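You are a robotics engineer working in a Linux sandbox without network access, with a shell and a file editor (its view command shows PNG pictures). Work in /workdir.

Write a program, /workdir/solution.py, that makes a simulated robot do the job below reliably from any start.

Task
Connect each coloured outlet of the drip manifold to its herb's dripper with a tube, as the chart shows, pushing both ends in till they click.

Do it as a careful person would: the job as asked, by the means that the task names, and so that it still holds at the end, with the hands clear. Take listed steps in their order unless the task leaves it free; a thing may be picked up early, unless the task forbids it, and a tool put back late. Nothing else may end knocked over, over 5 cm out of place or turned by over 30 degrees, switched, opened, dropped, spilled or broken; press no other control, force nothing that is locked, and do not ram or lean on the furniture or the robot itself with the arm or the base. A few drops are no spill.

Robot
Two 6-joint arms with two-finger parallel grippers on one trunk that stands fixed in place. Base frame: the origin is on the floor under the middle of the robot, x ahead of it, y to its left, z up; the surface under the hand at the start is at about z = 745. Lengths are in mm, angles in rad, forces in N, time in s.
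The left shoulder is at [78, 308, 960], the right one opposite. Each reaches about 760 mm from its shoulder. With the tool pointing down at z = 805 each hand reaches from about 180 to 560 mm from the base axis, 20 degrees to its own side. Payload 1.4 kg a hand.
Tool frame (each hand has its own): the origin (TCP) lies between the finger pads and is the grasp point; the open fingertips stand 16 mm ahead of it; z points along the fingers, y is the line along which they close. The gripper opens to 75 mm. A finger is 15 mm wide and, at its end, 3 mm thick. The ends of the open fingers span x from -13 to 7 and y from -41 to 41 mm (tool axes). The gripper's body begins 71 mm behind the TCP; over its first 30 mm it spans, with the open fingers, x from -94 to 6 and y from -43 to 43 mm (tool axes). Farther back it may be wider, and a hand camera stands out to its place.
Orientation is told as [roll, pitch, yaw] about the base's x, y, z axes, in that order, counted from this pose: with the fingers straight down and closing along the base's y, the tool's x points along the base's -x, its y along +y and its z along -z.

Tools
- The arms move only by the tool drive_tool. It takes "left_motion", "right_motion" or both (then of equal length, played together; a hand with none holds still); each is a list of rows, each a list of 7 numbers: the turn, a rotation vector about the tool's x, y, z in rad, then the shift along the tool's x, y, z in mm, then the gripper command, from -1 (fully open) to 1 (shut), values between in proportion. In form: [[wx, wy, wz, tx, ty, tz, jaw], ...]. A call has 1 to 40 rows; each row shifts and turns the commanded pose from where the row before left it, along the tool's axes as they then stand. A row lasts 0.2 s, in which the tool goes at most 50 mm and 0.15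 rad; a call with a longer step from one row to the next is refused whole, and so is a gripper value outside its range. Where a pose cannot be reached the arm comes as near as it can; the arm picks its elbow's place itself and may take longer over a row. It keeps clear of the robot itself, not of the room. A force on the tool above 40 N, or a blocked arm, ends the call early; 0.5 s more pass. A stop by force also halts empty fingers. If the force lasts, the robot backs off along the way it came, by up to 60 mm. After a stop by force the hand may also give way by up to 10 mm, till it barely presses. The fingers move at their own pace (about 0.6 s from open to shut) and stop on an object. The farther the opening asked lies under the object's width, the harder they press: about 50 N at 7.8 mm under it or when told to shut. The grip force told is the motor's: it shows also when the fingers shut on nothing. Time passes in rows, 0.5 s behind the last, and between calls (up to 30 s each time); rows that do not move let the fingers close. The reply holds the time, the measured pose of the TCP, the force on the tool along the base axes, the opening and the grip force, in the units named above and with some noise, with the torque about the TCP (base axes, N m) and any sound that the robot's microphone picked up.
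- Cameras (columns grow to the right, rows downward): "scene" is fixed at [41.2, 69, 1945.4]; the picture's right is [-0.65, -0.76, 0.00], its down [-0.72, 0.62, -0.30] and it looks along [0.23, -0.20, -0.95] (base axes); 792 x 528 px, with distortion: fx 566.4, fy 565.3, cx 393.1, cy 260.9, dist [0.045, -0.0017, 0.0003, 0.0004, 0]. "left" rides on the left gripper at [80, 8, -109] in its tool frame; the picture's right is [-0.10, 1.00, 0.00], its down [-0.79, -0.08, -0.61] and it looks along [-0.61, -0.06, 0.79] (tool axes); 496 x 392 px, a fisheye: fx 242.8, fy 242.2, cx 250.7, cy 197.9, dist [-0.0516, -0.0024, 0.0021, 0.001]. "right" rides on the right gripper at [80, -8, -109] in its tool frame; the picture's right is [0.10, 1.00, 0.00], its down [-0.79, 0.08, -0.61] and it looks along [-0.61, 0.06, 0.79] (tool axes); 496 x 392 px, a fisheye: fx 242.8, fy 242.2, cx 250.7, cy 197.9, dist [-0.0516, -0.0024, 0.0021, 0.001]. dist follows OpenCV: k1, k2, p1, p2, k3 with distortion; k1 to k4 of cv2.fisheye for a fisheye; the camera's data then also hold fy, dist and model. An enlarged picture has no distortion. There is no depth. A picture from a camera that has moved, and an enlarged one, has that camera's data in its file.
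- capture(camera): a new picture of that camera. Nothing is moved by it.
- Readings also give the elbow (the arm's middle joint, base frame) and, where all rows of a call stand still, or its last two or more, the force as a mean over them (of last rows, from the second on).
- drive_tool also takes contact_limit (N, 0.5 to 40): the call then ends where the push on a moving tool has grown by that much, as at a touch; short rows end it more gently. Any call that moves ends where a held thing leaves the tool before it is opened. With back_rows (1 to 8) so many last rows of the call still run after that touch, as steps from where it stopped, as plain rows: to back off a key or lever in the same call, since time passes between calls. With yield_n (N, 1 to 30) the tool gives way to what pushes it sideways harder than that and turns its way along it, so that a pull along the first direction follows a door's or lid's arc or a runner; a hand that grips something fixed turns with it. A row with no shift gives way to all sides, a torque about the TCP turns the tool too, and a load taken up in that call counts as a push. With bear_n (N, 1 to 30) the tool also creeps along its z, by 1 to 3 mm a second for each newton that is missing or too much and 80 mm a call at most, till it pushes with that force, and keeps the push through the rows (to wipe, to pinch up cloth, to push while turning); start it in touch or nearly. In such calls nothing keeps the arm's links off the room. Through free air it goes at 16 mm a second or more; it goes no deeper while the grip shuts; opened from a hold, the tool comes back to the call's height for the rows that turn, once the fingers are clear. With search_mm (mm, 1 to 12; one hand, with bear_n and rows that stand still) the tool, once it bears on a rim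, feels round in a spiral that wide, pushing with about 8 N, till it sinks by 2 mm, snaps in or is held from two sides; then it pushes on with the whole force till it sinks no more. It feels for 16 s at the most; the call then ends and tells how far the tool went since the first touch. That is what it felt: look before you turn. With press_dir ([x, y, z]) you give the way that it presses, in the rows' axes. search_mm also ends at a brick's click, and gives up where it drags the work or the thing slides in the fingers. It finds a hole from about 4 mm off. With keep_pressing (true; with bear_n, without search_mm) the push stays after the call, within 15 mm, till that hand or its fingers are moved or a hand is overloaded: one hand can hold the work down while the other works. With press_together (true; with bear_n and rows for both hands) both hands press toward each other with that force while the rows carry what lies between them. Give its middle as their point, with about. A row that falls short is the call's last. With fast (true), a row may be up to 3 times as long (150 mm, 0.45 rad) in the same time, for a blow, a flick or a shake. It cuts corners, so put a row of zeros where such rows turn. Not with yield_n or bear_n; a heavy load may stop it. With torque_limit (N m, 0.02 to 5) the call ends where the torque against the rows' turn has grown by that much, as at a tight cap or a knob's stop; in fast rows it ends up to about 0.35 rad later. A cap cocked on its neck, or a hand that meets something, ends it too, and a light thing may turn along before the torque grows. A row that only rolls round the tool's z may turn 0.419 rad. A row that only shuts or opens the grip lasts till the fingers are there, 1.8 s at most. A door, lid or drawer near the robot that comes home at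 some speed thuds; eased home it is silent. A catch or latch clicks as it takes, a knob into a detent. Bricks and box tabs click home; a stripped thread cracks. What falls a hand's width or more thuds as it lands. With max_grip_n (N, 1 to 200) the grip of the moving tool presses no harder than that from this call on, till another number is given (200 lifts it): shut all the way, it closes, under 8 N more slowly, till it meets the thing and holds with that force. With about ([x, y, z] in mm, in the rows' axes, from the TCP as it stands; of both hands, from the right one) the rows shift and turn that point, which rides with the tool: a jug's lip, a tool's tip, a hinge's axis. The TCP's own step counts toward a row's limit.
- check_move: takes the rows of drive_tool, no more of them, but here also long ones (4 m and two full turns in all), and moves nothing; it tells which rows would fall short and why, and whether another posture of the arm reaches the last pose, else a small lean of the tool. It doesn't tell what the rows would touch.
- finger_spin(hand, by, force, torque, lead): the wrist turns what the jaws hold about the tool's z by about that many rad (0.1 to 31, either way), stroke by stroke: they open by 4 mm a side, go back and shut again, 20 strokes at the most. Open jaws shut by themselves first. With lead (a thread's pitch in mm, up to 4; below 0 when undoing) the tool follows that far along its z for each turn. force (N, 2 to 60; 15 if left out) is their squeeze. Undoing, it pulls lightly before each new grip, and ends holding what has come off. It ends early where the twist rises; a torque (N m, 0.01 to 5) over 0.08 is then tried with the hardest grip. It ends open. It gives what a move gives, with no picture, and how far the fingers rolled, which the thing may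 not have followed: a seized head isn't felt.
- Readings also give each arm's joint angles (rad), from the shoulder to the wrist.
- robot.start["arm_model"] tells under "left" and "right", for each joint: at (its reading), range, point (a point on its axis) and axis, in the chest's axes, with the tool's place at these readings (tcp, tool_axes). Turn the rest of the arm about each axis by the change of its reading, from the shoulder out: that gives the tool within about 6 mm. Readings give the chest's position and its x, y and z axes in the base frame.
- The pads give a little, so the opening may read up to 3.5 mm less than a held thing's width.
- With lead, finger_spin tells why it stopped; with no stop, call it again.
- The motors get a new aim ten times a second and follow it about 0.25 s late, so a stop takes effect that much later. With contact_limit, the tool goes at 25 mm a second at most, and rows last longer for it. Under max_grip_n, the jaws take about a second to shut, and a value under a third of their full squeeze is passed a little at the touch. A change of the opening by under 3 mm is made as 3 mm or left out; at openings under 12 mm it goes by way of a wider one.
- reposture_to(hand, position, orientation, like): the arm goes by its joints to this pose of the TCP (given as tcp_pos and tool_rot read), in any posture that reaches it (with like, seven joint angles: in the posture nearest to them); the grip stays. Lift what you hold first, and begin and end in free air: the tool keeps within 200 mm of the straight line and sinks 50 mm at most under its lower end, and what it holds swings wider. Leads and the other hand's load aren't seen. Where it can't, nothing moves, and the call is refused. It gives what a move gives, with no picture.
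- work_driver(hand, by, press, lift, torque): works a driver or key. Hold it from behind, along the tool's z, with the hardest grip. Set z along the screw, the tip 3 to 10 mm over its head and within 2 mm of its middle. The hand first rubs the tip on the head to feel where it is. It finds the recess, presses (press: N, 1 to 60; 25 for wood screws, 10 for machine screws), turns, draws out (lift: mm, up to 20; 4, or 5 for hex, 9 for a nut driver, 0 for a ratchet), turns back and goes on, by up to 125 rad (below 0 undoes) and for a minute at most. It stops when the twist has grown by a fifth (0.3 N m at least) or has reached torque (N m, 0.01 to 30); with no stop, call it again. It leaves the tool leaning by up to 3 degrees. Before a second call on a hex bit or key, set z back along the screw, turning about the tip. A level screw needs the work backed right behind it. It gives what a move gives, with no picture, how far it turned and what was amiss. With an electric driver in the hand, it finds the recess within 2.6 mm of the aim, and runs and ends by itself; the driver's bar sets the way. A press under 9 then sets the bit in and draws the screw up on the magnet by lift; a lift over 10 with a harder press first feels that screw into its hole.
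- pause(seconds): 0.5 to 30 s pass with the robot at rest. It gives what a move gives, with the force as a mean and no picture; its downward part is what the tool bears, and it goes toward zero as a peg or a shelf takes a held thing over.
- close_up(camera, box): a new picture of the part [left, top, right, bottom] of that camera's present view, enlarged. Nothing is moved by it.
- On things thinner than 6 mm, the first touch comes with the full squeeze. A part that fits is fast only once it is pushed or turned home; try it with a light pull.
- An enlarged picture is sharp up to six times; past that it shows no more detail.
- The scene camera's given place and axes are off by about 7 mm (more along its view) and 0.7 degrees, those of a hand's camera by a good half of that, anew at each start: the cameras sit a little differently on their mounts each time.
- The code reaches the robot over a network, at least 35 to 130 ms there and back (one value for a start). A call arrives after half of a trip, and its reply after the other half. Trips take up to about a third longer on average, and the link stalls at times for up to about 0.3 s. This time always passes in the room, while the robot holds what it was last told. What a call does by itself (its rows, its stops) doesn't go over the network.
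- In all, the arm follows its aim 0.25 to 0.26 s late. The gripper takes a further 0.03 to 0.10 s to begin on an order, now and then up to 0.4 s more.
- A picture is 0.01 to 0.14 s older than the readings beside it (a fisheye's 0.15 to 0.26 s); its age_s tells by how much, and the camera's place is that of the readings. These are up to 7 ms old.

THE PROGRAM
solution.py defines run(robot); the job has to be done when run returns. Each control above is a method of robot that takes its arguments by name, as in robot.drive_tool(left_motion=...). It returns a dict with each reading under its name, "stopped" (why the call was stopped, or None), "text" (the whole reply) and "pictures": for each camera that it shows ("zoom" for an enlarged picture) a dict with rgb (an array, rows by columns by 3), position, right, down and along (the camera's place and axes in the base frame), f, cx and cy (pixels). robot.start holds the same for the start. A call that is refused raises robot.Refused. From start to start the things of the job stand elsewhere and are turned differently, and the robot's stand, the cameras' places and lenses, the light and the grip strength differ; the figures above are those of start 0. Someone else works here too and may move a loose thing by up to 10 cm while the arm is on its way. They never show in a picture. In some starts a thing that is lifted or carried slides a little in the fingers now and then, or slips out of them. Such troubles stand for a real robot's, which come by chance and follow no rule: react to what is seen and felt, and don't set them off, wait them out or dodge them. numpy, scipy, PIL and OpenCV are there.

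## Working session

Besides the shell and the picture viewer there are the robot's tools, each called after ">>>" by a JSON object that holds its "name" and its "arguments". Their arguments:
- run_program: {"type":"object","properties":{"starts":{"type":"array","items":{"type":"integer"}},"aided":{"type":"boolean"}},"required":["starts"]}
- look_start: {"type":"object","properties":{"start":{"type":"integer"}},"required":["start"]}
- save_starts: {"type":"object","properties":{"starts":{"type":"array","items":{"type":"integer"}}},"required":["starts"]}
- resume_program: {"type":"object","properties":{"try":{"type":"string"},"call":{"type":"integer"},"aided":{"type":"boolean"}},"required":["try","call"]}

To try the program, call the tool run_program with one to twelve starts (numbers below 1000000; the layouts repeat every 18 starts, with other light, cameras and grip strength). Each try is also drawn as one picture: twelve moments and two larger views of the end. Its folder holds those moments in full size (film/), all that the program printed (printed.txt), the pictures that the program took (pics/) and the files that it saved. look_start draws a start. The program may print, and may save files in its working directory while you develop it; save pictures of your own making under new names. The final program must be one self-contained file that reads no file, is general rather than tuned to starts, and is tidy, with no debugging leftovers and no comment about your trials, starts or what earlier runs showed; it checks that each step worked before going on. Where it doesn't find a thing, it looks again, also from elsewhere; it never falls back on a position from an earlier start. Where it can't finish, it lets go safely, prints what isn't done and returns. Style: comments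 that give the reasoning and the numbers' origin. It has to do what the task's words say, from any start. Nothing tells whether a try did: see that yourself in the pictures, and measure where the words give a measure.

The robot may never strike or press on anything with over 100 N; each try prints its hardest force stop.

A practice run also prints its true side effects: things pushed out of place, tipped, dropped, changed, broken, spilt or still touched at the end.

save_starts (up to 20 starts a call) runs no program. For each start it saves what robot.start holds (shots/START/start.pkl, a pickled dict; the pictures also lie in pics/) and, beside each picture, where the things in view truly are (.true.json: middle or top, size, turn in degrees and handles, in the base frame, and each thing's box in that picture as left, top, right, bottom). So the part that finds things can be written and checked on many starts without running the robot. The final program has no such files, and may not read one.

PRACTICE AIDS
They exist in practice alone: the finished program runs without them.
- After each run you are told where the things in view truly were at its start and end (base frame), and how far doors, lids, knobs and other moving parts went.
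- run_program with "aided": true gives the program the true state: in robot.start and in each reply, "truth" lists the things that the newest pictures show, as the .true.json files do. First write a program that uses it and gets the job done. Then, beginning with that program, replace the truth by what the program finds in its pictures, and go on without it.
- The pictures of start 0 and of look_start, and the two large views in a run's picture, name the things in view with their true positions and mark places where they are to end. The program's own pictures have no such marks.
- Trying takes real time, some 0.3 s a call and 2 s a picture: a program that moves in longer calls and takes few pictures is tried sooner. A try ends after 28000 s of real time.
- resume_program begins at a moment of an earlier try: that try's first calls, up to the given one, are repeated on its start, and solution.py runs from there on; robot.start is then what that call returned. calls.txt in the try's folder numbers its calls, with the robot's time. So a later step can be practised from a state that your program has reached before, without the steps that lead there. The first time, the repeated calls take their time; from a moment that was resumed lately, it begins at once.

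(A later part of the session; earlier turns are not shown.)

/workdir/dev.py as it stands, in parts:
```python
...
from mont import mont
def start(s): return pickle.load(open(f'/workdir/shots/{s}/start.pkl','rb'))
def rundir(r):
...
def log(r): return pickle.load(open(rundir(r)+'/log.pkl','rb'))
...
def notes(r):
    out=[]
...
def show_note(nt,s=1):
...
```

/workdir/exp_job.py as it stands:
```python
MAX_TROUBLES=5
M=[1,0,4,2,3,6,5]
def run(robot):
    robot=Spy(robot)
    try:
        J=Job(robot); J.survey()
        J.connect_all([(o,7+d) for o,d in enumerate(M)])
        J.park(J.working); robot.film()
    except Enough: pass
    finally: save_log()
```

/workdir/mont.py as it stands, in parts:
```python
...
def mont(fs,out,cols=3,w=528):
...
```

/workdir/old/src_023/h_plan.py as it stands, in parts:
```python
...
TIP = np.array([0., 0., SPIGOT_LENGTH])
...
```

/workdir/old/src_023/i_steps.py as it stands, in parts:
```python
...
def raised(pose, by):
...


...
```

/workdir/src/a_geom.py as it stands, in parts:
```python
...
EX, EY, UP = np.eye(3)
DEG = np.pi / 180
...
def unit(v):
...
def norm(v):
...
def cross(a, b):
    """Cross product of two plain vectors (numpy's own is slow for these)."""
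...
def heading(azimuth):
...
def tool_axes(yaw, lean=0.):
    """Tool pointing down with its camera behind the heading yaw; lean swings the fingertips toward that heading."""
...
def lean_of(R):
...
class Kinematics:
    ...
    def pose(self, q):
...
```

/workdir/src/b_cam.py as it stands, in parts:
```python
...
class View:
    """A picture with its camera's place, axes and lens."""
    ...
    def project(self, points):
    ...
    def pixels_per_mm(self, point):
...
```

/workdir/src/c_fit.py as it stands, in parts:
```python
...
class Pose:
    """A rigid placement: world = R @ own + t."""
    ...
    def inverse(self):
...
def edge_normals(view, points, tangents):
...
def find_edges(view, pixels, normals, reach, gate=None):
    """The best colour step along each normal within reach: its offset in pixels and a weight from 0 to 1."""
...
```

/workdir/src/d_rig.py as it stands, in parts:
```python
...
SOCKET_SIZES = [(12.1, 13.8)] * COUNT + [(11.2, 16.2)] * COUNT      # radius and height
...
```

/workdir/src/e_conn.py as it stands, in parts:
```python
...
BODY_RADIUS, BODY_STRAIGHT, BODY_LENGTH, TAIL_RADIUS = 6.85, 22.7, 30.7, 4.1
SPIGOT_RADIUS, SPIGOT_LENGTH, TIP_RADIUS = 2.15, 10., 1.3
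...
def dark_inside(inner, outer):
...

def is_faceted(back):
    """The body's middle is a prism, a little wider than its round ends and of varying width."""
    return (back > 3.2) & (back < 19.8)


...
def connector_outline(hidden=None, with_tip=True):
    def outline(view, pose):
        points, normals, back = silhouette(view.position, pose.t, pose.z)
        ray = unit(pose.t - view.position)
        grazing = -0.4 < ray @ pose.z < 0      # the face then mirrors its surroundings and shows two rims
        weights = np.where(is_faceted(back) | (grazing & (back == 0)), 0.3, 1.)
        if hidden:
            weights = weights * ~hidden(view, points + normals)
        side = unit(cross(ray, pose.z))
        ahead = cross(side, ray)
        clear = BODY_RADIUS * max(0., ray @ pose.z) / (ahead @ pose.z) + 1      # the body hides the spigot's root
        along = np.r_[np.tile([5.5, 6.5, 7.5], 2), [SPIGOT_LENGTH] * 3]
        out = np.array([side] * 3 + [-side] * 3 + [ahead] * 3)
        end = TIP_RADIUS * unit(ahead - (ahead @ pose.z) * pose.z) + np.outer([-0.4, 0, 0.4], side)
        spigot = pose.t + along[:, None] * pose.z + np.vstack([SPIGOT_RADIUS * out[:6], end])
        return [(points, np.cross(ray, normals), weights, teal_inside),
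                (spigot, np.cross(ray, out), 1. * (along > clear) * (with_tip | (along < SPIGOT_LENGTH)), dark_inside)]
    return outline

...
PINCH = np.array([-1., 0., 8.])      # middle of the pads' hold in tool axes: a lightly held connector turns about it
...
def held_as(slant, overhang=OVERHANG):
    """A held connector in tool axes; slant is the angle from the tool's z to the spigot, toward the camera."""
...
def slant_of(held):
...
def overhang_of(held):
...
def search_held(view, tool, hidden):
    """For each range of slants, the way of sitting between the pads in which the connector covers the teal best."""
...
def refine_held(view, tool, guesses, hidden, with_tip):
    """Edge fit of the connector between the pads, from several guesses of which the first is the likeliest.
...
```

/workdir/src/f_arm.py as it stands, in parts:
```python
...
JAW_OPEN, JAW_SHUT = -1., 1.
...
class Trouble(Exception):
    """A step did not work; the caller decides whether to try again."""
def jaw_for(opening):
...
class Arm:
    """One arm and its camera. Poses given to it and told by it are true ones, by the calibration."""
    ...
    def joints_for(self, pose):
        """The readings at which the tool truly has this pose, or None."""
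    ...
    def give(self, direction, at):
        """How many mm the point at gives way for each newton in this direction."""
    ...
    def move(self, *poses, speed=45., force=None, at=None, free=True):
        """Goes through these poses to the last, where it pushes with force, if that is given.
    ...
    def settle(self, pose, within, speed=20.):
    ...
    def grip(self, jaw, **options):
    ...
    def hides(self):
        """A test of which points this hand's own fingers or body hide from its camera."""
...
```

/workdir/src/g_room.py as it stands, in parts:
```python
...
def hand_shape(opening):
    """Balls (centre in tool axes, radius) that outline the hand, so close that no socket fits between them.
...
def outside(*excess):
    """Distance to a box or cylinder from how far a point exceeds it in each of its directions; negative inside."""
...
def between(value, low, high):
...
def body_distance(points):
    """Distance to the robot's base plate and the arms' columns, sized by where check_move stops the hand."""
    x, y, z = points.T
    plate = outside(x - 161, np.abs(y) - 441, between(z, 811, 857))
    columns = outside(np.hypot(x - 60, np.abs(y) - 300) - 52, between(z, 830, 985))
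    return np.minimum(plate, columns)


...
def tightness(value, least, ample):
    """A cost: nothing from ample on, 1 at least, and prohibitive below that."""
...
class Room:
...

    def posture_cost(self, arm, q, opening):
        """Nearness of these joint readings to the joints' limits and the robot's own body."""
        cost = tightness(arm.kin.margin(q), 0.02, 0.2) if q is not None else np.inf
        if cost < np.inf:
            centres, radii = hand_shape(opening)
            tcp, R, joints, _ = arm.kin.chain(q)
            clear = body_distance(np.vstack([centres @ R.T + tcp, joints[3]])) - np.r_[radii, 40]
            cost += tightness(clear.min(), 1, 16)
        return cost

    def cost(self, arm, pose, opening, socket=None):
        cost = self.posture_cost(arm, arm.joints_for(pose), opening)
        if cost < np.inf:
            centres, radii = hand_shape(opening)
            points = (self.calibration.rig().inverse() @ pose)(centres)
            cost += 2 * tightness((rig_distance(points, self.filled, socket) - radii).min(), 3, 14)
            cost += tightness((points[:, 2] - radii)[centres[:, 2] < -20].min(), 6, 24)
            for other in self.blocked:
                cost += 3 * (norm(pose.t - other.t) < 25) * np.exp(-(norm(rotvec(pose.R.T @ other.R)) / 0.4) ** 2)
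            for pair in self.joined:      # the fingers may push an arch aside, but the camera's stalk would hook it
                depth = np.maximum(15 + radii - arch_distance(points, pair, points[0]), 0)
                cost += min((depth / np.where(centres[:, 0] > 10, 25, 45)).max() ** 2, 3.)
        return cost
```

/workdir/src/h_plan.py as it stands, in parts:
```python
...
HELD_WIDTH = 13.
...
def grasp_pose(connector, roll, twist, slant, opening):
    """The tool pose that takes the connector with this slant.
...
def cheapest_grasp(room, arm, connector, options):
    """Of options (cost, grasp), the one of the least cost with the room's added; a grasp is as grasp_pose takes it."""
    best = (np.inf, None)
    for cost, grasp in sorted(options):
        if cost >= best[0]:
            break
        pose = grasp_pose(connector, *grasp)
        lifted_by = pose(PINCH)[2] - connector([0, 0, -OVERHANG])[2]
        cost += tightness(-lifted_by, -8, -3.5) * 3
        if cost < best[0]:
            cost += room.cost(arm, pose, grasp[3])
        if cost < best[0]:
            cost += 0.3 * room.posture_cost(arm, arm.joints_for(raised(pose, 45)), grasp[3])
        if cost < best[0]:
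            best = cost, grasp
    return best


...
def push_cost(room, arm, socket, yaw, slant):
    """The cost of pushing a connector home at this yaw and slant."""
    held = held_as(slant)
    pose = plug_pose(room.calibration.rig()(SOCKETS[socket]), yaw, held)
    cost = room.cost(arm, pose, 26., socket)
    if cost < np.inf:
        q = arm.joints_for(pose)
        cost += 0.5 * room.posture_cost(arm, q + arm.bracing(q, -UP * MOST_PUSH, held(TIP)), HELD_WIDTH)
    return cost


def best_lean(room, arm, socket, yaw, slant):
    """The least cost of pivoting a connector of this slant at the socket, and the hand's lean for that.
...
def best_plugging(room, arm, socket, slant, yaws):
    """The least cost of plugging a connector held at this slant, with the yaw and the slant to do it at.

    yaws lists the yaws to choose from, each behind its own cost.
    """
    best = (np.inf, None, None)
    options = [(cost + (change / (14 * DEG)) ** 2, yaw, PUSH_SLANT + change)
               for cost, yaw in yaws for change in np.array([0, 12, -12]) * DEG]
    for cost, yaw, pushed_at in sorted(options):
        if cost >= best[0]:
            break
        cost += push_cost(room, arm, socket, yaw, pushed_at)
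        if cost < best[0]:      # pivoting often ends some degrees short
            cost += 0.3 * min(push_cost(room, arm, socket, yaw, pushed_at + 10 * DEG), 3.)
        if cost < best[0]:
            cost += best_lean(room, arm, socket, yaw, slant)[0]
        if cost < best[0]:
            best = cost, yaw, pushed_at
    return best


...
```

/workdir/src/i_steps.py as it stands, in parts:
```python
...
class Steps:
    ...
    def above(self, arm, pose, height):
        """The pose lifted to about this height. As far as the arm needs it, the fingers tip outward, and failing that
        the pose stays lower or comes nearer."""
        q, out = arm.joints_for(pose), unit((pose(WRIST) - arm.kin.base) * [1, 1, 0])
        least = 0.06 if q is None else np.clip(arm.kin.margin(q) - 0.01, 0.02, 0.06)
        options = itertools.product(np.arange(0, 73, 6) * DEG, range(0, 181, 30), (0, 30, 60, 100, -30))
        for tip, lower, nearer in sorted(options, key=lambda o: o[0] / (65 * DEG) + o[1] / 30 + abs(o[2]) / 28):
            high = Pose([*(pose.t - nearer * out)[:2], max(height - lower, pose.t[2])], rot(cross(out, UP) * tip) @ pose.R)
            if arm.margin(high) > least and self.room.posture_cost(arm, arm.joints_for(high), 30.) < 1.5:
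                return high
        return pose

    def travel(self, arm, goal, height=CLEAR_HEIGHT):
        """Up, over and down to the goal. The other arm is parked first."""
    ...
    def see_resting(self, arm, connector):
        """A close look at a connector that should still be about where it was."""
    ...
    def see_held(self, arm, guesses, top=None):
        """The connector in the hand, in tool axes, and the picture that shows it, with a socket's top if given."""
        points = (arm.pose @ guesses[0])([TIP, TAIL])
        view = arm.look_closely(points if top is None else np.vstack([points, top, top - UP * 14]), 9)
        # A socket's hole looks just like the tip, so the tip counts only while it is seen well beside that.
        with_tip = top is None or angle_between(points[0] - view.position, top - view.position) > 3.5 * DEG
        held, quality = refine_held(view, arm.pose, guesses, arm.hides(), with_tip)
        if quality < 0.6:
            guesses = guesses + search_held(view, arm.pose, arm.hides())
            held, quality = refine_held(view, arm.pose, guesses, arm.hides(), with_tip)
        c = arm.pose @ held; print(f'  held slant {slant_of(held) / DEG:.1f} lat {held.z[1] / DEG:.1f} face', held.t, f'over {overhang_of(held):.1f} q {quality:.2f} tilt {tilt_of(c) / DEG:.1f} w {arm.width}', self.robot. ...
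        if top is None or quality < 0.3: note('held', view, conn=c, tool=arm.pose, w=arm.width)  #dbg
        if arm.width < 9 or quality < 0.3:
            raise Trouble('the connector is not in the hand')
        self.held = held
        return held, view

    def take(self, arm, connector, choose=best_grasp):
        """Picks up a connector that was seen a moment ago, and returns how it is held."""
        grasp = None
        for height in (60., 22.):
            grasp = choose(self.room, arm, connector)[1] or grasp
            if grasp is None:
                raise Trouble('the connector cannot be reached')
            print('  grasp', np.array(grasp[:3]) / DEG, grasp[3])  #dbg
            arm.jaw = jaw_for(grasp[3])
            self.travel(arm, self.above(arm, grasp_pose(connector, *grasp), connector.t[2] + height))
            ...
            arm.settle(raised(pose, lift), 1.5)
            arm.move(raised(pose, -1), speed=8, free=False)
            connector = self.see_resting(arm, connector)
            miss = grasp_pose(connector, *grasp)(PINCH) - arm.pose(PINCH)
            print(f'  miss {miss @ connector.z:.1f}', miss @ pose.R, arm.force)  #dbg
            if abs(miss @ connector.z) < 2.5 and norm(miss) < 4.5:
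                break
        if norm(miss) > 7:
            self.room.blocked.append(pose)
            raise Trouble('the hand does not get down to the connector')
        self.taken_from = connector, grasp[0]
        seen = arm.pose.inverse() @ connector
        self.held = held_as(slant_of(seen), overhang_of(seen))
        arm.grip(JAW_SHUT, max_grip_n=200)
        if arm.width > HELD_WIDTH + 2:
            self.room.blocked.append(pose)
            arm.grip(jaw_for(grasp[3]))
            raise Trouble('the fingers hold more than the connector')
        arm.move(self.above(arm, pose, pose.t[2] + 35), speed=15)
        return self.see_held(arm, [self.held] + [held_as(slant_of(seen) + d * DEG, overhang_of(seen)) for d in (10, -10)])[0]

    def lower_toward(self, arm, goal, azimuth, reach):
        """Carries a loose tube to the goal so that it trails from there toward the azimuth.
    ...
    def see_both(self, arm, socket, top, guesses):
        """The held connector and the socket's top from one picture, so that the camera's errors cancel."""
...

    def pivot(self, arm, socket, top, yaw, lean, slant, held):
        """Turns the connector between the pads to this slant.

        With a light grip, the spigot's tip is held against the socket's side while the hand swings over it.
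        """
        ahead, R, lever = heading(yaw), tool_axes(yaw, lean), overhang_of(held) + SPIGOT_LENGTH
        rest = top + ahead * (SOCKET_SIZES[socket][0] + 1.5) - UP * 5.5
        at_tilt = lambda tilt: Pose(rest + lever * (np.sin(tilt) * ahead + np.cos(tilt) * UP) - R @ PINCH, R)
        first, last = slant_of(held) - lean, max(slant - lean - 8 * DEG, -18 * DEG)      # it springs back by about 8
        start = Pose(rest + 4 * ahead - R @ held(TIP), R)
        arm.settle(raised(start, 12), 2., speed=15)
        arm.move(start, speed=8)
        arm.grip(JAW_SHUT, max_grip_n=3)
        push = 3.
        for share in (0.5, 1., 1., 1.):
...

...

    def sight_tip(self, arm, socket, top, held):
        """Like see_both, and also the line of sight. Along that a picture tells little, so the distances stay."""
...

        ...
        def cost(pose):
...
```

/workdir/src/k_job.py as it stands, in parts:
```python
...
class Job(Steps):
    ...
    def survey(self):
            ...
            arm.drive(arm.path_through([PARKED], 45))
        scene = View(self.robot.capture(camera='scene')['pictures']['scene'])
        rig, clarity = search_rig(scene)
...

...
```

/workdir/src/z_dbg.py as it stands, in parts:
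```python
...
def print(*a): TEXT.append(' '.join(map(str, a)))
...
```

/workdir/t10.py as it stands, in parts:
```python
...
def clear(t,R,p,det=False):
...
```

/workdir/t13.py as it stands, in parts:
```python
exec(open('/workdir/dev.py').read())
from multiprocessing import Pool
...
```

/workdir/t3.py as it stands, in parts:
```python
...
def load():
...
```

```bash
cd /workdir && python - <<'E'
import re
p='src/g_room.py'; s=open(p).read()
s=s.replace('''    plate = outside(x - 161, np.abs(y) - 441, between(z, 811, 857))
    columns = outside(np.hypot(x - 60, np.abs(y) - 300) - 52, between(z, 830, 985))
    return np.minimum(plate, columns)
''','''    plate = outside(x - 163, np.abs(y) - 441, between(z, 809, 859))
    from_axis = np.hypot(x - 60, np.abs(y) - 300)
    return np.min([plate, outside(from_axis - 110, between(z, 830, 868)), outside(from_axis - 64, between(z, 830, 985))], 0)
''')
s=s.replace('''    def posture_cost(self, arm, q, opening):
        """Nearness of these joint readings to the joints' limits and the robot's own body."""''','''    def posture_cost(self, arm, q):
        """Nearness of these joint readings to the joints' limits and to the robot's body, which it avoids as if the
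        fingers were wide open."""''')
s=s.replace("            centres, radii = hand_shape(opening)\n            tcp, R, joints, _","            centres, radii = hand_shape(75.)\n            tcp, R, joints, _")
s=s.replace("- np.r_[radii, 40]\n            cost += tightness(clear.min(), 1, 16)","- np.r_[np.maximum(radii, 0), 40]\n            cost += tightness(clear.min(), 2, 14)")
s=s.replace("self.posture_cost(arm, arm.joints_for(pose), opening)","self.posture_cost(arm, arm.joints_for(pose))")
open(p,'w').write(s)
p='src/h_plan.py'; s=open(p).read()
s=s.replace("arm.joints_for(raised(pose, 45)), grasp[3])","arm.joints_for(raised(pose, 45)))").replace("held(TIP)), HELD_WIDTH)","held(TIP)))")
s=s.replace('''        if cost < best[0]:
            cost += room.cost(arm, pose, grasp[3])
''','''        if cost < best[0]:      # the base plate must not hide the connector from the camera
            cost += tightness(body_distance(np.linspace(pose(arm.mount.t), connector(TIP), 16)).min(), -2, 12)
        if cost < best[0]:
            cost += room.cost(arm, pose, grasp[3])
''')
open(p,'w').write(s)
p='src/i_steps.py'; s=open(p).read()
s=s.replace("arm.joints_for(high), 30.)","arm.joints_for(high))")
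open(p,'w').write(s)
E
grep -n "posture_cost" src/*.py
cat > t22.py <<'E'
# held-fit benchmark: builds cases with the true slant
exec(open('dev.py').read())
import pickle
cases=[]
for r in sys.argv[1:]:
    L=log(r); prev=None
    for tag,n,v,k in notes(r):
        if tag not in('held','both'): continue
        c=k['conn']; tool=k['tool']; held=tool.inverse()@c
        T=[t for t in L[n][2].get('truth',[]) if 'conn' in t['name']]
        t=min(T,key=lambda t:norm(np.array(t['centre'])-tool(PINCH)),default=None)
        if t and norm(np.array(t['centre'])-tool(PINCH))<28 and t.get('tilt') is not None and t['tilt']<85:
            lean=lean_of(tool.R); roll=np.arcsin(tool.R[2,1])
            tl=np.arccos(np.clip(np.cos(t['tilt']*DEG)/np.cos(roll),-1,1))
            opts=[lean+tl,lean-tl]; s=opts[0] if tl>33*DEG and lean>15*DEG and k.get('w') else min(opts,key=lambda o:abs(o-slant_of(held)))
            d=dict(v.__dict__); d.pop('soft')
            cases.append(dict(r=r,n=n,tag=tag,v=d,tool=(tool.t,tool.R),w=k['w'],true=s,got=(held.t,held.R),prev=(prev.t,prev.R) if prev is not None else None))
        prev=held
print(len(cases)); pickle.dump(cases,open('held_cases.pkl','wb'))
for c in cases:
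    e=(slant_of(Pose(*c['got']))-c['true'])/DEG
    if abs(e)>6: print(c['r'],c['n'],c['tag'],round(c['true']/DEG),round(e),c['v']['size'],round(c['v']['focal'][0]))
T=np.array([(c['true']/DEG,(slant_of(Pose(*c['got']))-c['true'])/DEG) for c in cases])
for a,b in((-20,15),(15,40),(40,62),(62,100)):
    m=(T[:,0]>a)&(T[:,0]<=b); print(a,b,m.sum(),np.percentile(T[m,1],[5,25,50,75,95]) if m.any() else '')
E
ls runs | tail -22 | tr '\n' ' '; python t22.py 30:0 30:2 $(ls runs | grep -E "^02[78]" | sed 's/^0//; s/_start/:/')
```

```text
src/g_room.py:88:    def posture_cost(self, arm, q):
src/g_room.py:100:        cost = self.posture_cost(arm, arm.joints_for(pose))
src/h_plan.py:40:            cost += 0.3 * room.posture_cost(arm, arm.joints_for(raised(pose, 45)))
src/h_plan.py:115:        cost += 0.5 * room.posture_cost(arm, q + arm.bracing(q, -UP * MOST_PUSH, held(TIP)))
src/i_steps.py:30:            if arm.margin(high) > least and self.room.posture_cost(arm, arm.joints_for(high)) < 1.5:
016_start6 017_start6 018_start6 019_start6 020_start14 021_start3 022_start3 023_start6 024_start2 024_start6 025_start2 025_start6 026_start2 026_start6 027_start2 027_start6 028_start2 028_start6 029_start2 030_start0 030_start2 031_start0 324
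30:0 170 both 68 -15 [496 496] 672
30:0 178 both 69 -48 [496 496] 980
30:0 189 both 70 10 [496 496] 704
30:0 199 both 11 7 [496 496] 928
30:0 228 held 75 -12 [496 496] 688
30:2 267 both 67 -7 [496 496] 790
30:2 507 both 22 -8 [496 496] 1153
30:2 668 held 63 7 [496 496] 1251
30:2 673 both 64 -7 [496 496] 726
27:2 97 both 68 6 [496 496] 728
27:2 189 both 59 13 [496 496] 750
27:2 351 held 79 7 [496 496] 1183
27:2 357 both 79 8 [496 496] 618
28:2 92 both 68 8 [496 496] 770
28:2 468 held 74 7 [496 496] 1251
28:6 117 both 19 -6 [496 496] 1310
28:6 123 both 19 -7 [496 496] 1310
28:6 125 both 19 -6 [496 496] 1314
28:6 131 both 19 -6 [496 496] 1294
28:6 133 both 19 -6 [496 496] 1310
28:6 139 both 19 -7 [496 496] 1294
28:6 141 both 19 -7 [496 496] 1294
28:6 605 both 19 -7 [496 496] 1326
28:6 683 both 11 -9 [496 496] 1298
28:6 705 both 3 -8 [496 496] 1564
-20 15 47 [-3.57 -1.71  1.11  3.62  4.67]
15 40 206 [-5.71 -1.79 -0.6   0.79  2.47]
40 62 17 [-0.42  0.69  1.42  2.46  6.17]
62 100 54 [-8.79 -1.75  0.14  2.91  7.35]
```

```bash
cd /workdir && cat > t23.py <<'E'
exec(open('dev.py').read())
cases=pickle.load(open('held_cases.pkl','rb'))
def mk(c):
    v=View.__new__(View); v.__dict__=dict(c['v']); v.soft=cv2.GaussianBlur(v.rgb.astype(np.float32),(0,0),0.7)
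    class A: pass
    a=A(); a.pose=Pose(*c['tool']); a.width=c['w']
    return v,a.pose,Arm.hides(a)
if __name__=='__main__':
  ims=[]
  for c in cases:
    if (c['r'],c['n']) in(('30:0',170),('30:0',178),('30:0',228),('30:0',189),('30:2',673),('30:2',512),('30:2',505),('27:2',189)):
        v,tool,hid=mk(c); print(c['r'],c['n'],round(c['true']/DEG)); res=[]
        for s in np.arange(-20,21,10)*DEG+c['true']:
            for o in (13,17,21):
              for a in(-2,2):
                g=held_as(s,o); g=Pose(g.t+a*cross(EY,g.z),g.R)
                h,q=refine_held(v,tool,[g],hid,True); res.append((q,slant_of(h)/DEG,*h.t,h))
        res.sort(key=lambda r:-r[0]); print(np.array([r[:5] for r in res[:5]]))
        ims.append(show_note(('b',c['n'],v,dict(conn=tool@res[0][5],tool=tool,w=13))))
  mont(ims,'v/a.png',4,420)
E
python t23.py
```

```text
30:0 170 68
[[ 0.72 54.68 12.61  0.7  19.8 ]
 [ 0.71 60.12 13.89  0.51 17.52]
 [ 0.66 53.11 12.57  0.72 19.97]
 [ 0.62 59.85 14.35  0.25 15.26]
 [ 0.61 63.05 14.24  0.43 16.66]]
30:0 178 69
[[ 0.72 67.97 14.94 -0.15 13.29]
 [ 0.71 66.91 14.77 -0.12 13.73]
 [ 0.71 67.46 14.85 -0.13 13.52]
 [ 0.65 58.04 11.3   0.36 18.95]
 [ 0.65 67.81 15.06 -0.18 13.08]]
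30:0 189 70
[[ 0.39 49.95 13.74  0.96 15.4 ]
 [ 0.36 68.85 15.84  1.63 12.7 ]
 [ 0.35 73.76 18.21  1.15  6.93]
 [ 0.31 49.1  11.88  1.   18.78]
 [ 0.3  71.51 15.69  1.31  9.91]]
30:0 228 75
[[  0.3   93.2   18.95   1.06   8.13]
 [  0.28  92.97  19.34   1.03   7.68]
 [  0.28  61.31  16.22   1.2   15.16]
 [  0.27 100.76  19.18   0.96   5.98]
 [  0.26  89.88  18.44   1.19  10.44]]
30:2 505 22
[[ 0.46 20.64  3.98 -1.78 22.41]
 [ 0.45 20.84  1.78 -1.93 26.72]
 [ 0.42 20.66  4.18 -1.8  22.08]
 [ 0.42 20.27  5.59 -1.66 19.3 ]
 [ 0.42 21.11  3.32 -1.86 23.74]]
30:2 673 64
[[ 0.85 59.35 11.18  1.44 19.71]
 [ 0.82 58.32 11.03  1.48 20.1 ]
 [ 0.82 58.57 10.99  1.49 20.13]
 [ 0.79 58.77 11.6   1.38 19.07]
 [ 0.76 60.5  12.36  1.3  18.37]]
27:2 189 59
[[ 0.71 68.98 16.39 -0.36 18.19]
 [ 0.67 71.12 16.48 -0.32 17.55]
 [ 0.67 70.21 16.46 -0.35 17.78]
 [ 0.63 69.96 16.67 -0.31 17.43]
 [ 0.63 70.07 16.7  -0.27 17.36]]
```

View /workdir/v/a.png

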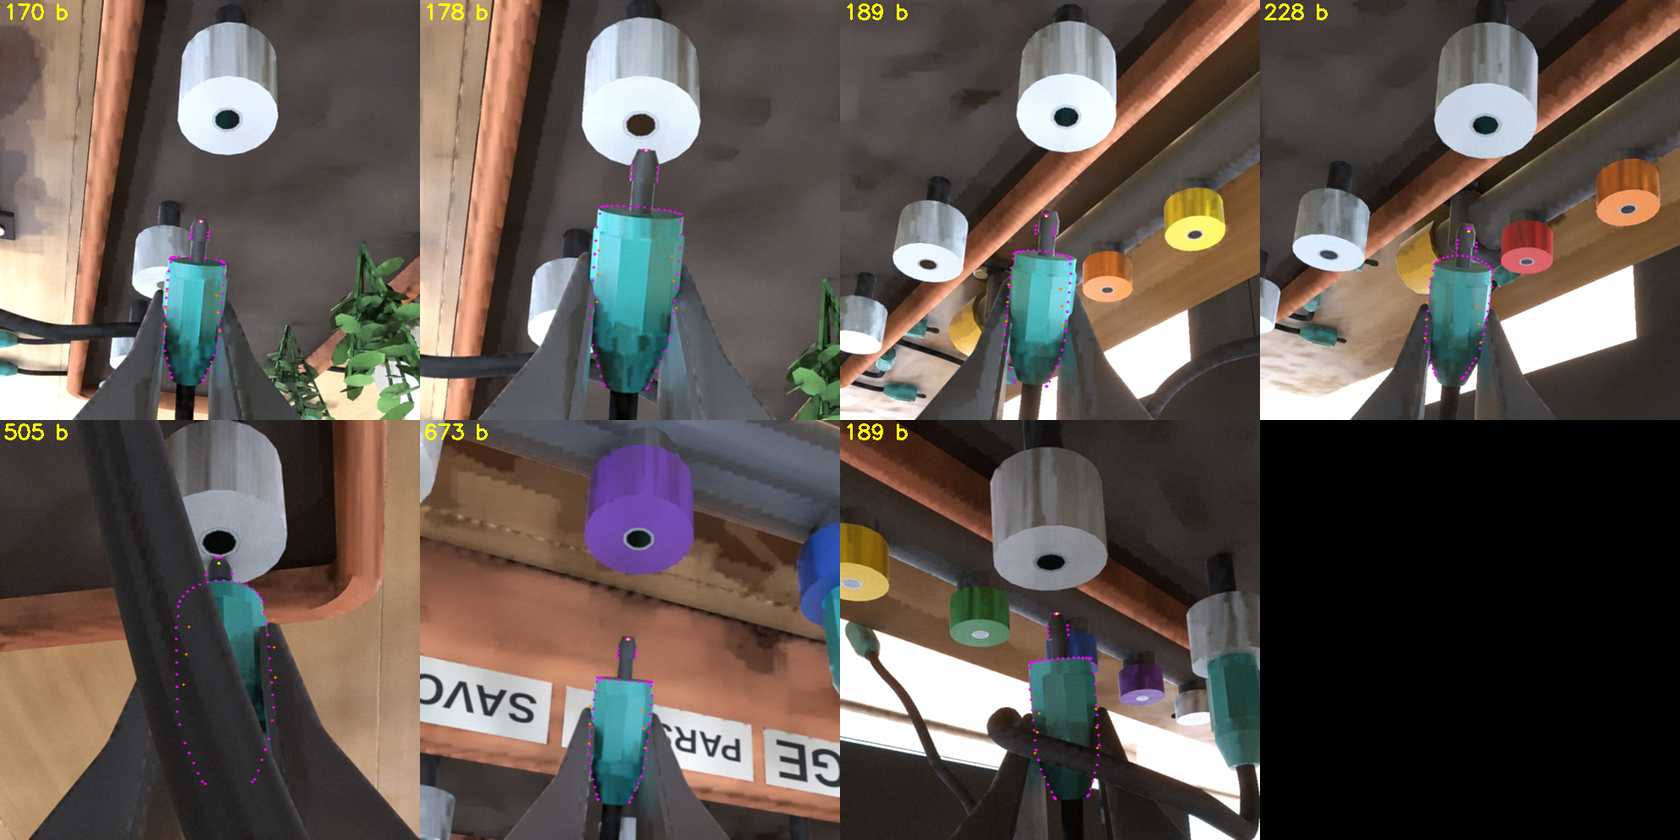

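```bash
cd /workdir && cat > t24.py <<'E'
__name__='x'
exec(open('t23.py').read())
ims=[]
for c in cases:
    if (c['r'],c['n']) in(('30:0',228),('30:0',189),('30:0',232)):
        v,tool,hid=mk(c); g=held_as(c['true'],18); g=Pose(g.t+[0,1.5,0],g.R)
        h,q=refine_held(v,tool,[g],hid,True); print(q,slant_of(h)/DEG,h.t,h.z)
        s=5; im=cv2.resize(v.rgb,None,fx=s,fy=s,interpolation=cv2.INTER_CUBIC)
        for X,T,w,gate in connector_outline(hid)(v,tool@h):
            px,nn=edge_normals(v,X,T); off,st=find_edges(v,px,nn,0.8*v.pixels_per_mm(tool.t),gate)
            for p,n_,o,a,b in zip(px,nn,off,st,w):
                cv2.circle(im,tuple(((p+.5)*s).astype(int)),3,(255,0,255) if b>0 else (90,90,90),-1)
                if b>0: cv2.circle(im,tuple(((p+o*n_+.5)*s).astype(int)),3,(255,255,0) if a>.5 else (255,0,0),-1)
        m=(v.project((tool@h)([0,0,-10]))*s).astype(int); r=int(27*v.pixels_per_mm(tool.t)*s)
        ims.append(im[max(m[1]-r,0):m[1]+r,max(m[0]-r*2//3,0):m[0]+r*2//3])
mont(ims,'v/a.png',3,480)
E
python t24.py
```

```text
0.2667813134610031 59.64179374607248 [13.54  1.12 16.51] [ 0.86 -0.01  0.51]
0.21711531816648802 77.13381630357263 [16.    0.9  12.68] [ 0.97 -0.05  0.22]
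0.7920741708071859 72.72441594191505 [15.6   1.57 17.76] [ 0.95 -0.    0.3 ]
```

View /workdir/v/a.png

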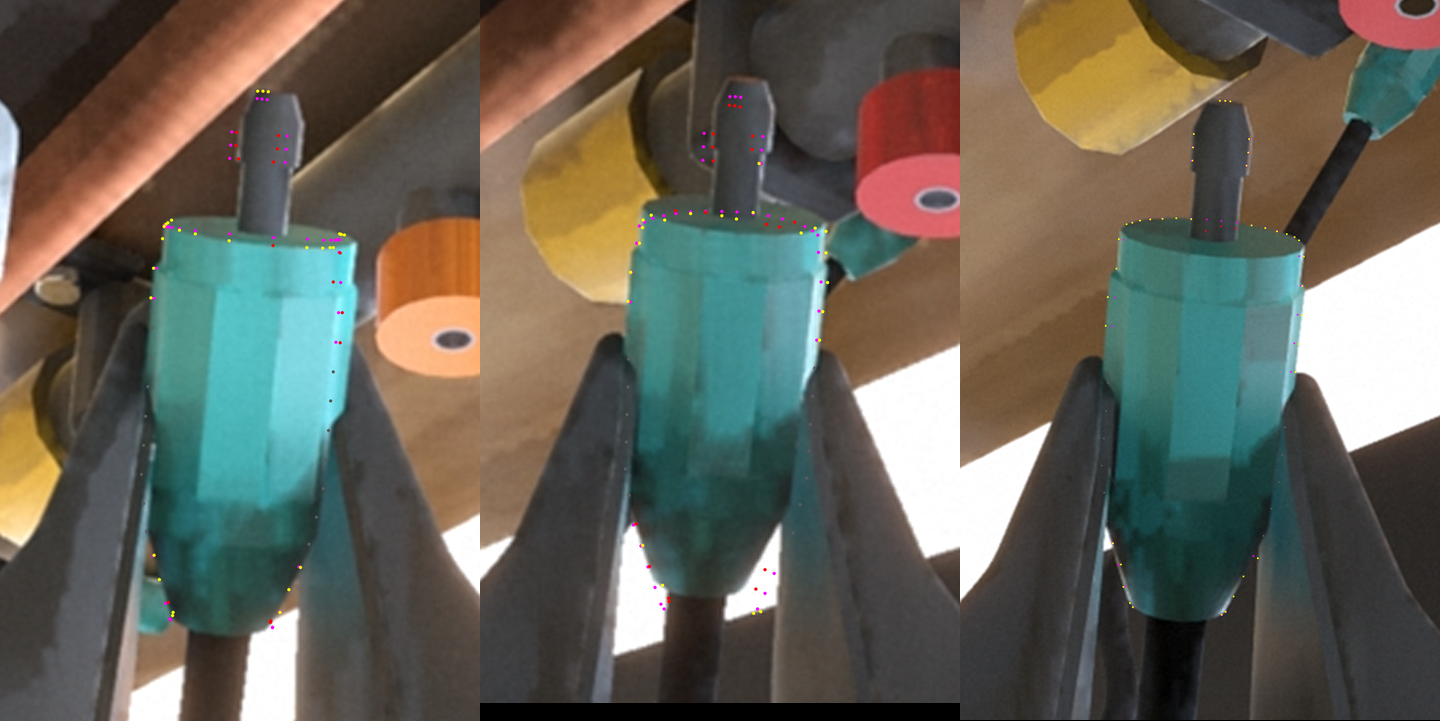

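```bash
cd /workdir && cp -r src old/src_030 && cat > t25.py <<'E'
__name__='x'
exec(open('t23.py').read())
def see(v,tool,guesses,hid,with_tip=True):
    held,q=refine_held(v,tool,guesses,hid,with_tip)
    if q<0.6: held,q=refine_held(v,tool,guesses+search_held(v,tool,hid),hid,with_tip)
    return held,q
out=[]; t0=time.time()
for c in cases:
    if c['true']<40*DEG and c['n']%3: continue
    v,tool,hid=mk(c); p=Pose(*c['prev']) if c['prev'] else None
    g=p if p is not None and abs(slant_of(p)-c['true'])<20*DEG and c['tag']=='both' else held_as(c['true']+6*DEG*(-1)**c['n'])
    h,q=see(v,tool,[g],hid,c['true']>40*DEG); e=(slant_of(h)-c['true'])/DEG; out.append((c['true']/DEG,e,q))
    if abs(e)>8 or q<0.45: print(c['r'],c['n'],round(c['true']/DEG),round(e),round(q,2))
T=np.array(out)
for a,b in((-20,15),(15,40),(40,62),(62,100)):
    m=(T[:,0]>a)&(T[:,0]<=b); print(a,b,m.sum(),np.percentile(T[m,1],[5,25,50,75,95]),'rms',T[m,1].std().round(1),'q',np.percentile(T[m,2],[5,50]))
print(time.time()-t0)
E
python t25.py; python - <<'E'
p='/workdir/src/e_conn.py'; s=open(p).read()
s=s.replace('''def is_faceted(back):''','''def spigot_inside(inner, outer):
    """Gate for the spigot's edge. It is dark grey, but in full light still lighter than the soil."""
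    grey = (np.ptp(inner, axis=-1) < 0.2 * inner.max(-1)) & (inner.max(-1) < 130)
    return np.maximum(dark_inside(inner, outer), 0.7 * grey * (outer.max(-1) < 130))


def is_faceted(back):''')
s=s.replace('''        grazing = -0.4 < ray @ pose.z < 0      # the face then mirrors its surroundings and shows two rims
        weights = np.where(is_faceted(back) | (grazing & (back == 0)), 0.3, 1.)
''','''        grazing = -0.4 < ray @ pose.z < 0      # the face then mirrors its surroundings
        weights = np.where(is_faceted(back), 0.3, np.where(grazing & (back == 0), 0.5, 1.))
''')
s=s.replace('''        return [(points, np.cross(ray, normals), weights, teal_inside),
                (spigot, np.cross(ray, out), 1. * (along > clear) * (with_tip | (along < SPIGOT_LENGTH)), dark_inside)]
''','''        angles = np.linspace(-55, 55, 8)[:, None] * DEG
        rim = np.sin(angles) * side + np.cos(angles) * unit((ray @ pose.z) * pose.z - ray)      # the face's near rim
        return [(points, np.cross(ray, normals), weights, teal_inside),
                (spigot, np.cross(ray, out), 1. * (along > clear) * (with_tip | (along < SPIGOT_LENGTH)), spigot_inside),
                (pose.t + BODY_RADIUS * rim, np.cross(pose.z, rim), np.full(8, 0.6 * (ray @ pose.z < 0)), None)]
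''')
open(p,'w').write(s)
E
python t25.py
```

```text
30:0 170 68 -15 0.66
30:0 184 69 -1 0.4
30:0 189 70 10 0.4
30:0 228 75 -12 0.3
30:0 239 75 1 0.33
30:2 182 76 2 0.35
30:2 507 22 -8 0.64
30:2 513 22 -7 0.26
27:2 91 67 -4 0.37
27:2 97 68 6 0.33
27:2 351 79 7 0.45
27:2 357 79 8 0.48
27:2 367 76 6 0.42
27:2 387 54 12 0.64
28:2 92 68 8 0.33
28:2 404 74 6 0.34
28:6 48 75 5 0.4
-20 15 15 [-4.47 -0.65  1.46  3.33  4.04] rms 3.2 q [0.73 0.79]
15 40 58 [-6.64 -2.74 -1.06  0.81  3.45] rms 3.0 q [0.62 0.77]
40 62 17 [-1.14  0.61  1.42  2.6   6.5 ] rms 3.0 q [0.59 0.69]
62 100 54 [-6.68 -2.06 -0.29  3.63  7.66] rms 4.7 q [0.33 0.68]
4.484050512313843
30:0 228 75 -8 0.37
30:0 239 75 -1 0.36
30:2 224 70 -1 0.42
30:2 507 22 -8 0.64
30:2 513 22 3 0.3
27:2 91 67 6 0.3
27:2 169 85 6 0.43
27:2 387 54 14 0.67
28:2 404 74 -9 0.4
-20 15 15 [-4.47 -0.65  1.46  3.33  4.04] rms 3.2 q [0.73 0.79]
15 40 58 [-6.14 -2.55 -0.58  0.85  3.45] rms 2.9 q [0.61 0.78]
40 62 17 [-1.52  1.07  1.88  2.86  7.04] rms 3.5 q [0.61 0.77]
62 100 54 [-4.18 -0.66  0.24  0.89  3.52] rms 2.6 q [0.39 0.72]
4.647743225097656
```

```bash
cd /workdir && python - <<'E'
p='src/i_steps.py'; s=open(p).read()
a=s.index("    def pivot(self"); b=s.index("    def sight_tip(self")
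s=s[:a]+'''    def pivot(self, arm, socket, top, yaw, lean, slant, held, depth):
        """Turns the connector between the pads to this slant.

        With a light grip, the spigot's tip is held against the socket's side, depth mm under its top, while the hand
        swings over it. Also tells whether the tip met the socket.
        """
        way = np.sign(slant_of(held) - slant)
        ahead, R, lever = way * heading(yaw), tool_axes(yaw, lean), overhang_of(held) + SPIGOT_LENGTH
        rest = top + ahead * (SOCKET_SIZES[socket][0] + 1.5) - UP * depth
        at_tilt = lambda tilt: Pose(rest + lever * (np.sin(tilt) * ahead + np.cos(tilt) * UP) - R @ PINCH, R)
        first, last = way * (slant_of(held) - lean), max(way * (slant - lean) - 6 * DEG, -18 * DEG)      # it springs back
        start = Pose(rest + 4 * ahead - R @ held(TIP), R)
        arm.settle(raised(start, 12), 2., speed=15)
        arm.move(start, speed=8)
        arm.grip(JAW_SHUT, max_grip_n=3)
        push = 3.
        for share in (0.5, 1., 1., 1.):
            pose = at_tilt(first + share * (last - first))
            arm.move(pose, speed=6, force=-push * ahead, at=PINCH)
            short = (arm.pose(PINCH) - pose(PINCH)) @ ahead
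            print(f'  pivot push {push:.1f} short {short:.1f} dz {(arm.pose(PINCH) - pose(PINCH))[2]:.1f} give {arm.give(ahead, PINCH):.1f}', arm.force, self.robot.grip)  #dbg
            met = short > -0.6 * push * arm.give(ahead, PINCH)      # else the push was spent on free air
            if not met or (share == 1 and short < 2):
                break
            push = float(np.clip(push + short / arm.give(ahead, PINCH), 0, 9))
        reached = lean + way * np.arcsin(np.clip((arm.pose(PINCH) - rest) @ ahead / lever, -1, 1))
        arm.grip(JAW_SHUT, max_grip_n=200)
        arm.move(Pose(arm.pose.t + 3 * ahead, R), Pose(arm.pose.t + 3 * ahead + 14 * UP, R), speed=10, free=False)
        guesses = [held_as(reached + way * d * DEG, overhang_of(held)) for d in (6, 0, 20)]
        return *self.see_both(arm, socket, top, guesses + [held] if met else [held] + guesses), met

    def straighten(self, arm, socket, top, yaw, slant, held):
        """Pivots till the connector is held near enough to the planned slant."""
        depth = 5.5
        for _ in range(4):
            excess = slant_of(held) - slant
            worse = push_cost(self.room, arm, socket, yaw, slant_of(held)) - push_cost(self.room, arm, socket, yaw, slant)
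            lean = best_lean(self.room, arm, socket, yaw, slant_of(held))[1] if excess > 0 else slant + 3 * DEG
            if lean is None or (excess < 15 * DEG and worse < 1) or (abs(excess) < 5 * DEG and worse < np.inf):
                break
            held, top, met = self.pivot(arm, socket, top, yaw, lean, slant, held, depth)
            depth = 5.5 if met else depth + 2.
        if push_cost(self.room, arm, socket, yaw, slant_of(held), blocked=False) == np.inf:
            raise Trouble('the connector cannot be set upright here')
        return held, top

'''.replace(", blocked=False","")+s[b:]
s=s.replace('''        if arm.width < 9 or quality < 0.3:
            raise Trouble('the connector is not in the hand')
        self.held = held
        return held, view
''','''        if arm.width < 9 or (quality < 0.25 and top is None):
            raise Trouble('the connector is not in the hand')
        self.held = held if quality > 0.3 else guesses[0]      # at a socket, another tube may cover it
        return self.held, view
''')
a=s.index("    def take(self"); b=s.index("        self.taken_from = connector, grasp[0]")
s=s[:a]+'''    def reach_for(self, arm, connector, grasp):
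        """Brings the open fingers down around a connector. The hand may nudge the tube on the way, so it looks again."""
        for lift in (14, 6, 6):
            pose = grasp_pose(connector, *grasp)
            arm.settle(raised(pose, lift), 1.5)
            arm.move(raised(pose, -1), speed=8, free=False)
            connector = self.see_resting(arm, connector)
            miss = grasp_pose(connector, *grasp)(PINCH) - arm.pose(PINCH)
            print(f'  miss {miss @ connector.z:.1f}', miss @ pose.R, arm.force)  #dbg
            if abs(miss @ connector.z) < 2.5 and norm(miss) < 4.5:
                break
        if norm(miss) > 7:
            raise Trouble('the hand does not get down to the connector')
        return connector

    def take(self, arm, connector, choose=best_grasp):
        """Picks up a connector that was seen a moment ago, and returns how it is held."""
        grasp, avoided = None, list(self.room.blocked)
        for height in (60., 22.):
            self.room.blocked = list(avoided)
            grasp = choose(self.room, arm, connector)[1] or grasp
            if grasp is None:
                raise Trouble('the connector cannot be reached')
            print('  grasp', np.array(grasp[:3]) / DEG, grasp[3])  #dbg
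            pose = grasp_pose(connector, *grasp)
            self.room.blocked.append(pose)      # should anything fail from here on, another grasp is tried next
            arm.jaw = jaw_for(grasp[3])
            self.travel(arm, self.above(arm, pose, connector.t[2] + height))
            connector = self.see_resting(arm, connector)
        connector = self.reach_for(arm, connector, grasp)
'''+s[b:]
s=s.replace('''            self.room.blocked.append(pose)
            arm.grip(jaw_for(grasp[3]))
            raise Trouble('the fingers hold more than the connector')
        arm.move(self.above(arm, pose, pose.t[2] + 35), speed=15)
        return self.see_held(arm, [self.held] + [held_as(slant_of(seen) + d * DEG, overhang_of(seen)) for d in (10, -10)])[0]
''','''            arm.grip(jaw_for(grasp[3]))
            raise Trouble('the fingers hold more than the connector')
        arm.move(self.above(arm, arm.pose, arm.pose.t[2] + 35), speed=15)
        self.see_held(arm, [self.held] + [held_as(slant_of(seen) + d * DEG, overhang_of(seen)) for d in (10, -10)])
        self.room.blocked = avoided
''').replace('"""Picks up a connector that was seen a moment ago, and returns how it is held."""','"""Picks up a connector that was seen a moment ago."""')
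open(p,'w').write(s)
p='src/h_plan.py'; s=open(p).read()
s=s.replace('''        if cost < best[0]:      # pivoting often ends some degrees short
            cost += 0.3 * min(push_cost(room, arm, socket, yaw, pushed_at + 10 * DEG), 3.)
''','''        for off in (8 * DEG, -7 * DEG):      # pivoting often ends some degrees off
            if cost < best[0]:
                cost += 0.2 * min(push_cost(room, arm, socket, yaw, pushed_at + off), 3.)
''')
open(p,'w').write(s)
E
cp exp_job.py exp.py; sh mk.sh; cat t13.py; ls shots; python - <<'E'
exec(open('/workdir/dev.py').read())
ims=[]
for s in range(18):
    if os.path.exists(f'/workdir/shots/{s}/start.pkl'):
        im=start(s)['pictures']['scene']['rgb'].copy(); cv2.putText(im,str(s),(5,40),0,1.4,(255,255,0),3); ims.append(im)
mont(ims,'/workdir/v/a.png',4,440)
E
```

```text
exec(open('/workdir/dev.py').read())
from multiprocessing import Pool
class R: pass
RIG=[(284,-194),(284,-154),(338,-2),(328,-200),(328,-196),(268,-190),(379,48),(280,-248),(328,2),(282,-128),(326,0),(242,-104),(330,4),(329,98),(230,-172),(334,-10),(282,-142),(274,-154)]
M=[1,0,4,2,3,6,5]
def one(s):
    r=R(); r.start=start(s); arms=[Arm(r,h) for h in HANDS]; cal=Calibration(Pose([*RIG[s],745])); room=Room(cal); t=time.time()
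    for a in arms: a.calibration=cal
    out=f'{s} {RIG[s]}'
    for o in (4,3,2,0,6,1,5):
        pair=(o,7+M[o]); b=best_laying(room,arms,pair)
        a=min(b,key=lambda a:b[a][0]); c,f,z=b[a]; other=max(v[0] for v in b.values())
        if f is None: out+=f'\n   {o}: none'
        else:
            c1,y1,_=best_plugging(room,a,f,GRASP_SLANT,starting_yaws(z)); sec=sum(pair)-f; e=landing(room,f,z)
            a2=min(arms,key=lambda a:best_grasp(room,a,e)[0]+best_finishing(room,a,f,sec)[0]); c2,y2,_=best_finishing(room,a2,f,sec)
            out+=f'\n   {o}: {c:.1f} ({other:.1f}) {a.hand[0]} {"O" if f<7 else "D"} az {z/DEG:.0f} yaw {wrap(y1)/DEG:.0f} [{c1:.1f}] -> {a2.hand[0]} g{best_grasp(room,a2,e)[0]:.1f} yaw {wrap(y2)/DEG:.0f} [{c2:.1f}] need {tube_needed(room,f,sec,y2):.0f}'
        room.filled|=set(pair); room.joined.append(pair)
    return out+f'  t={time.time()-t:.0f}'
with Pool(2) as P:
    for o in P.map(one,list(map(int,sys.argv[1:]))): print(o)
0
1
10
11
12
13
14
15
16
17
2
3
4
5
6
7
8
9
```

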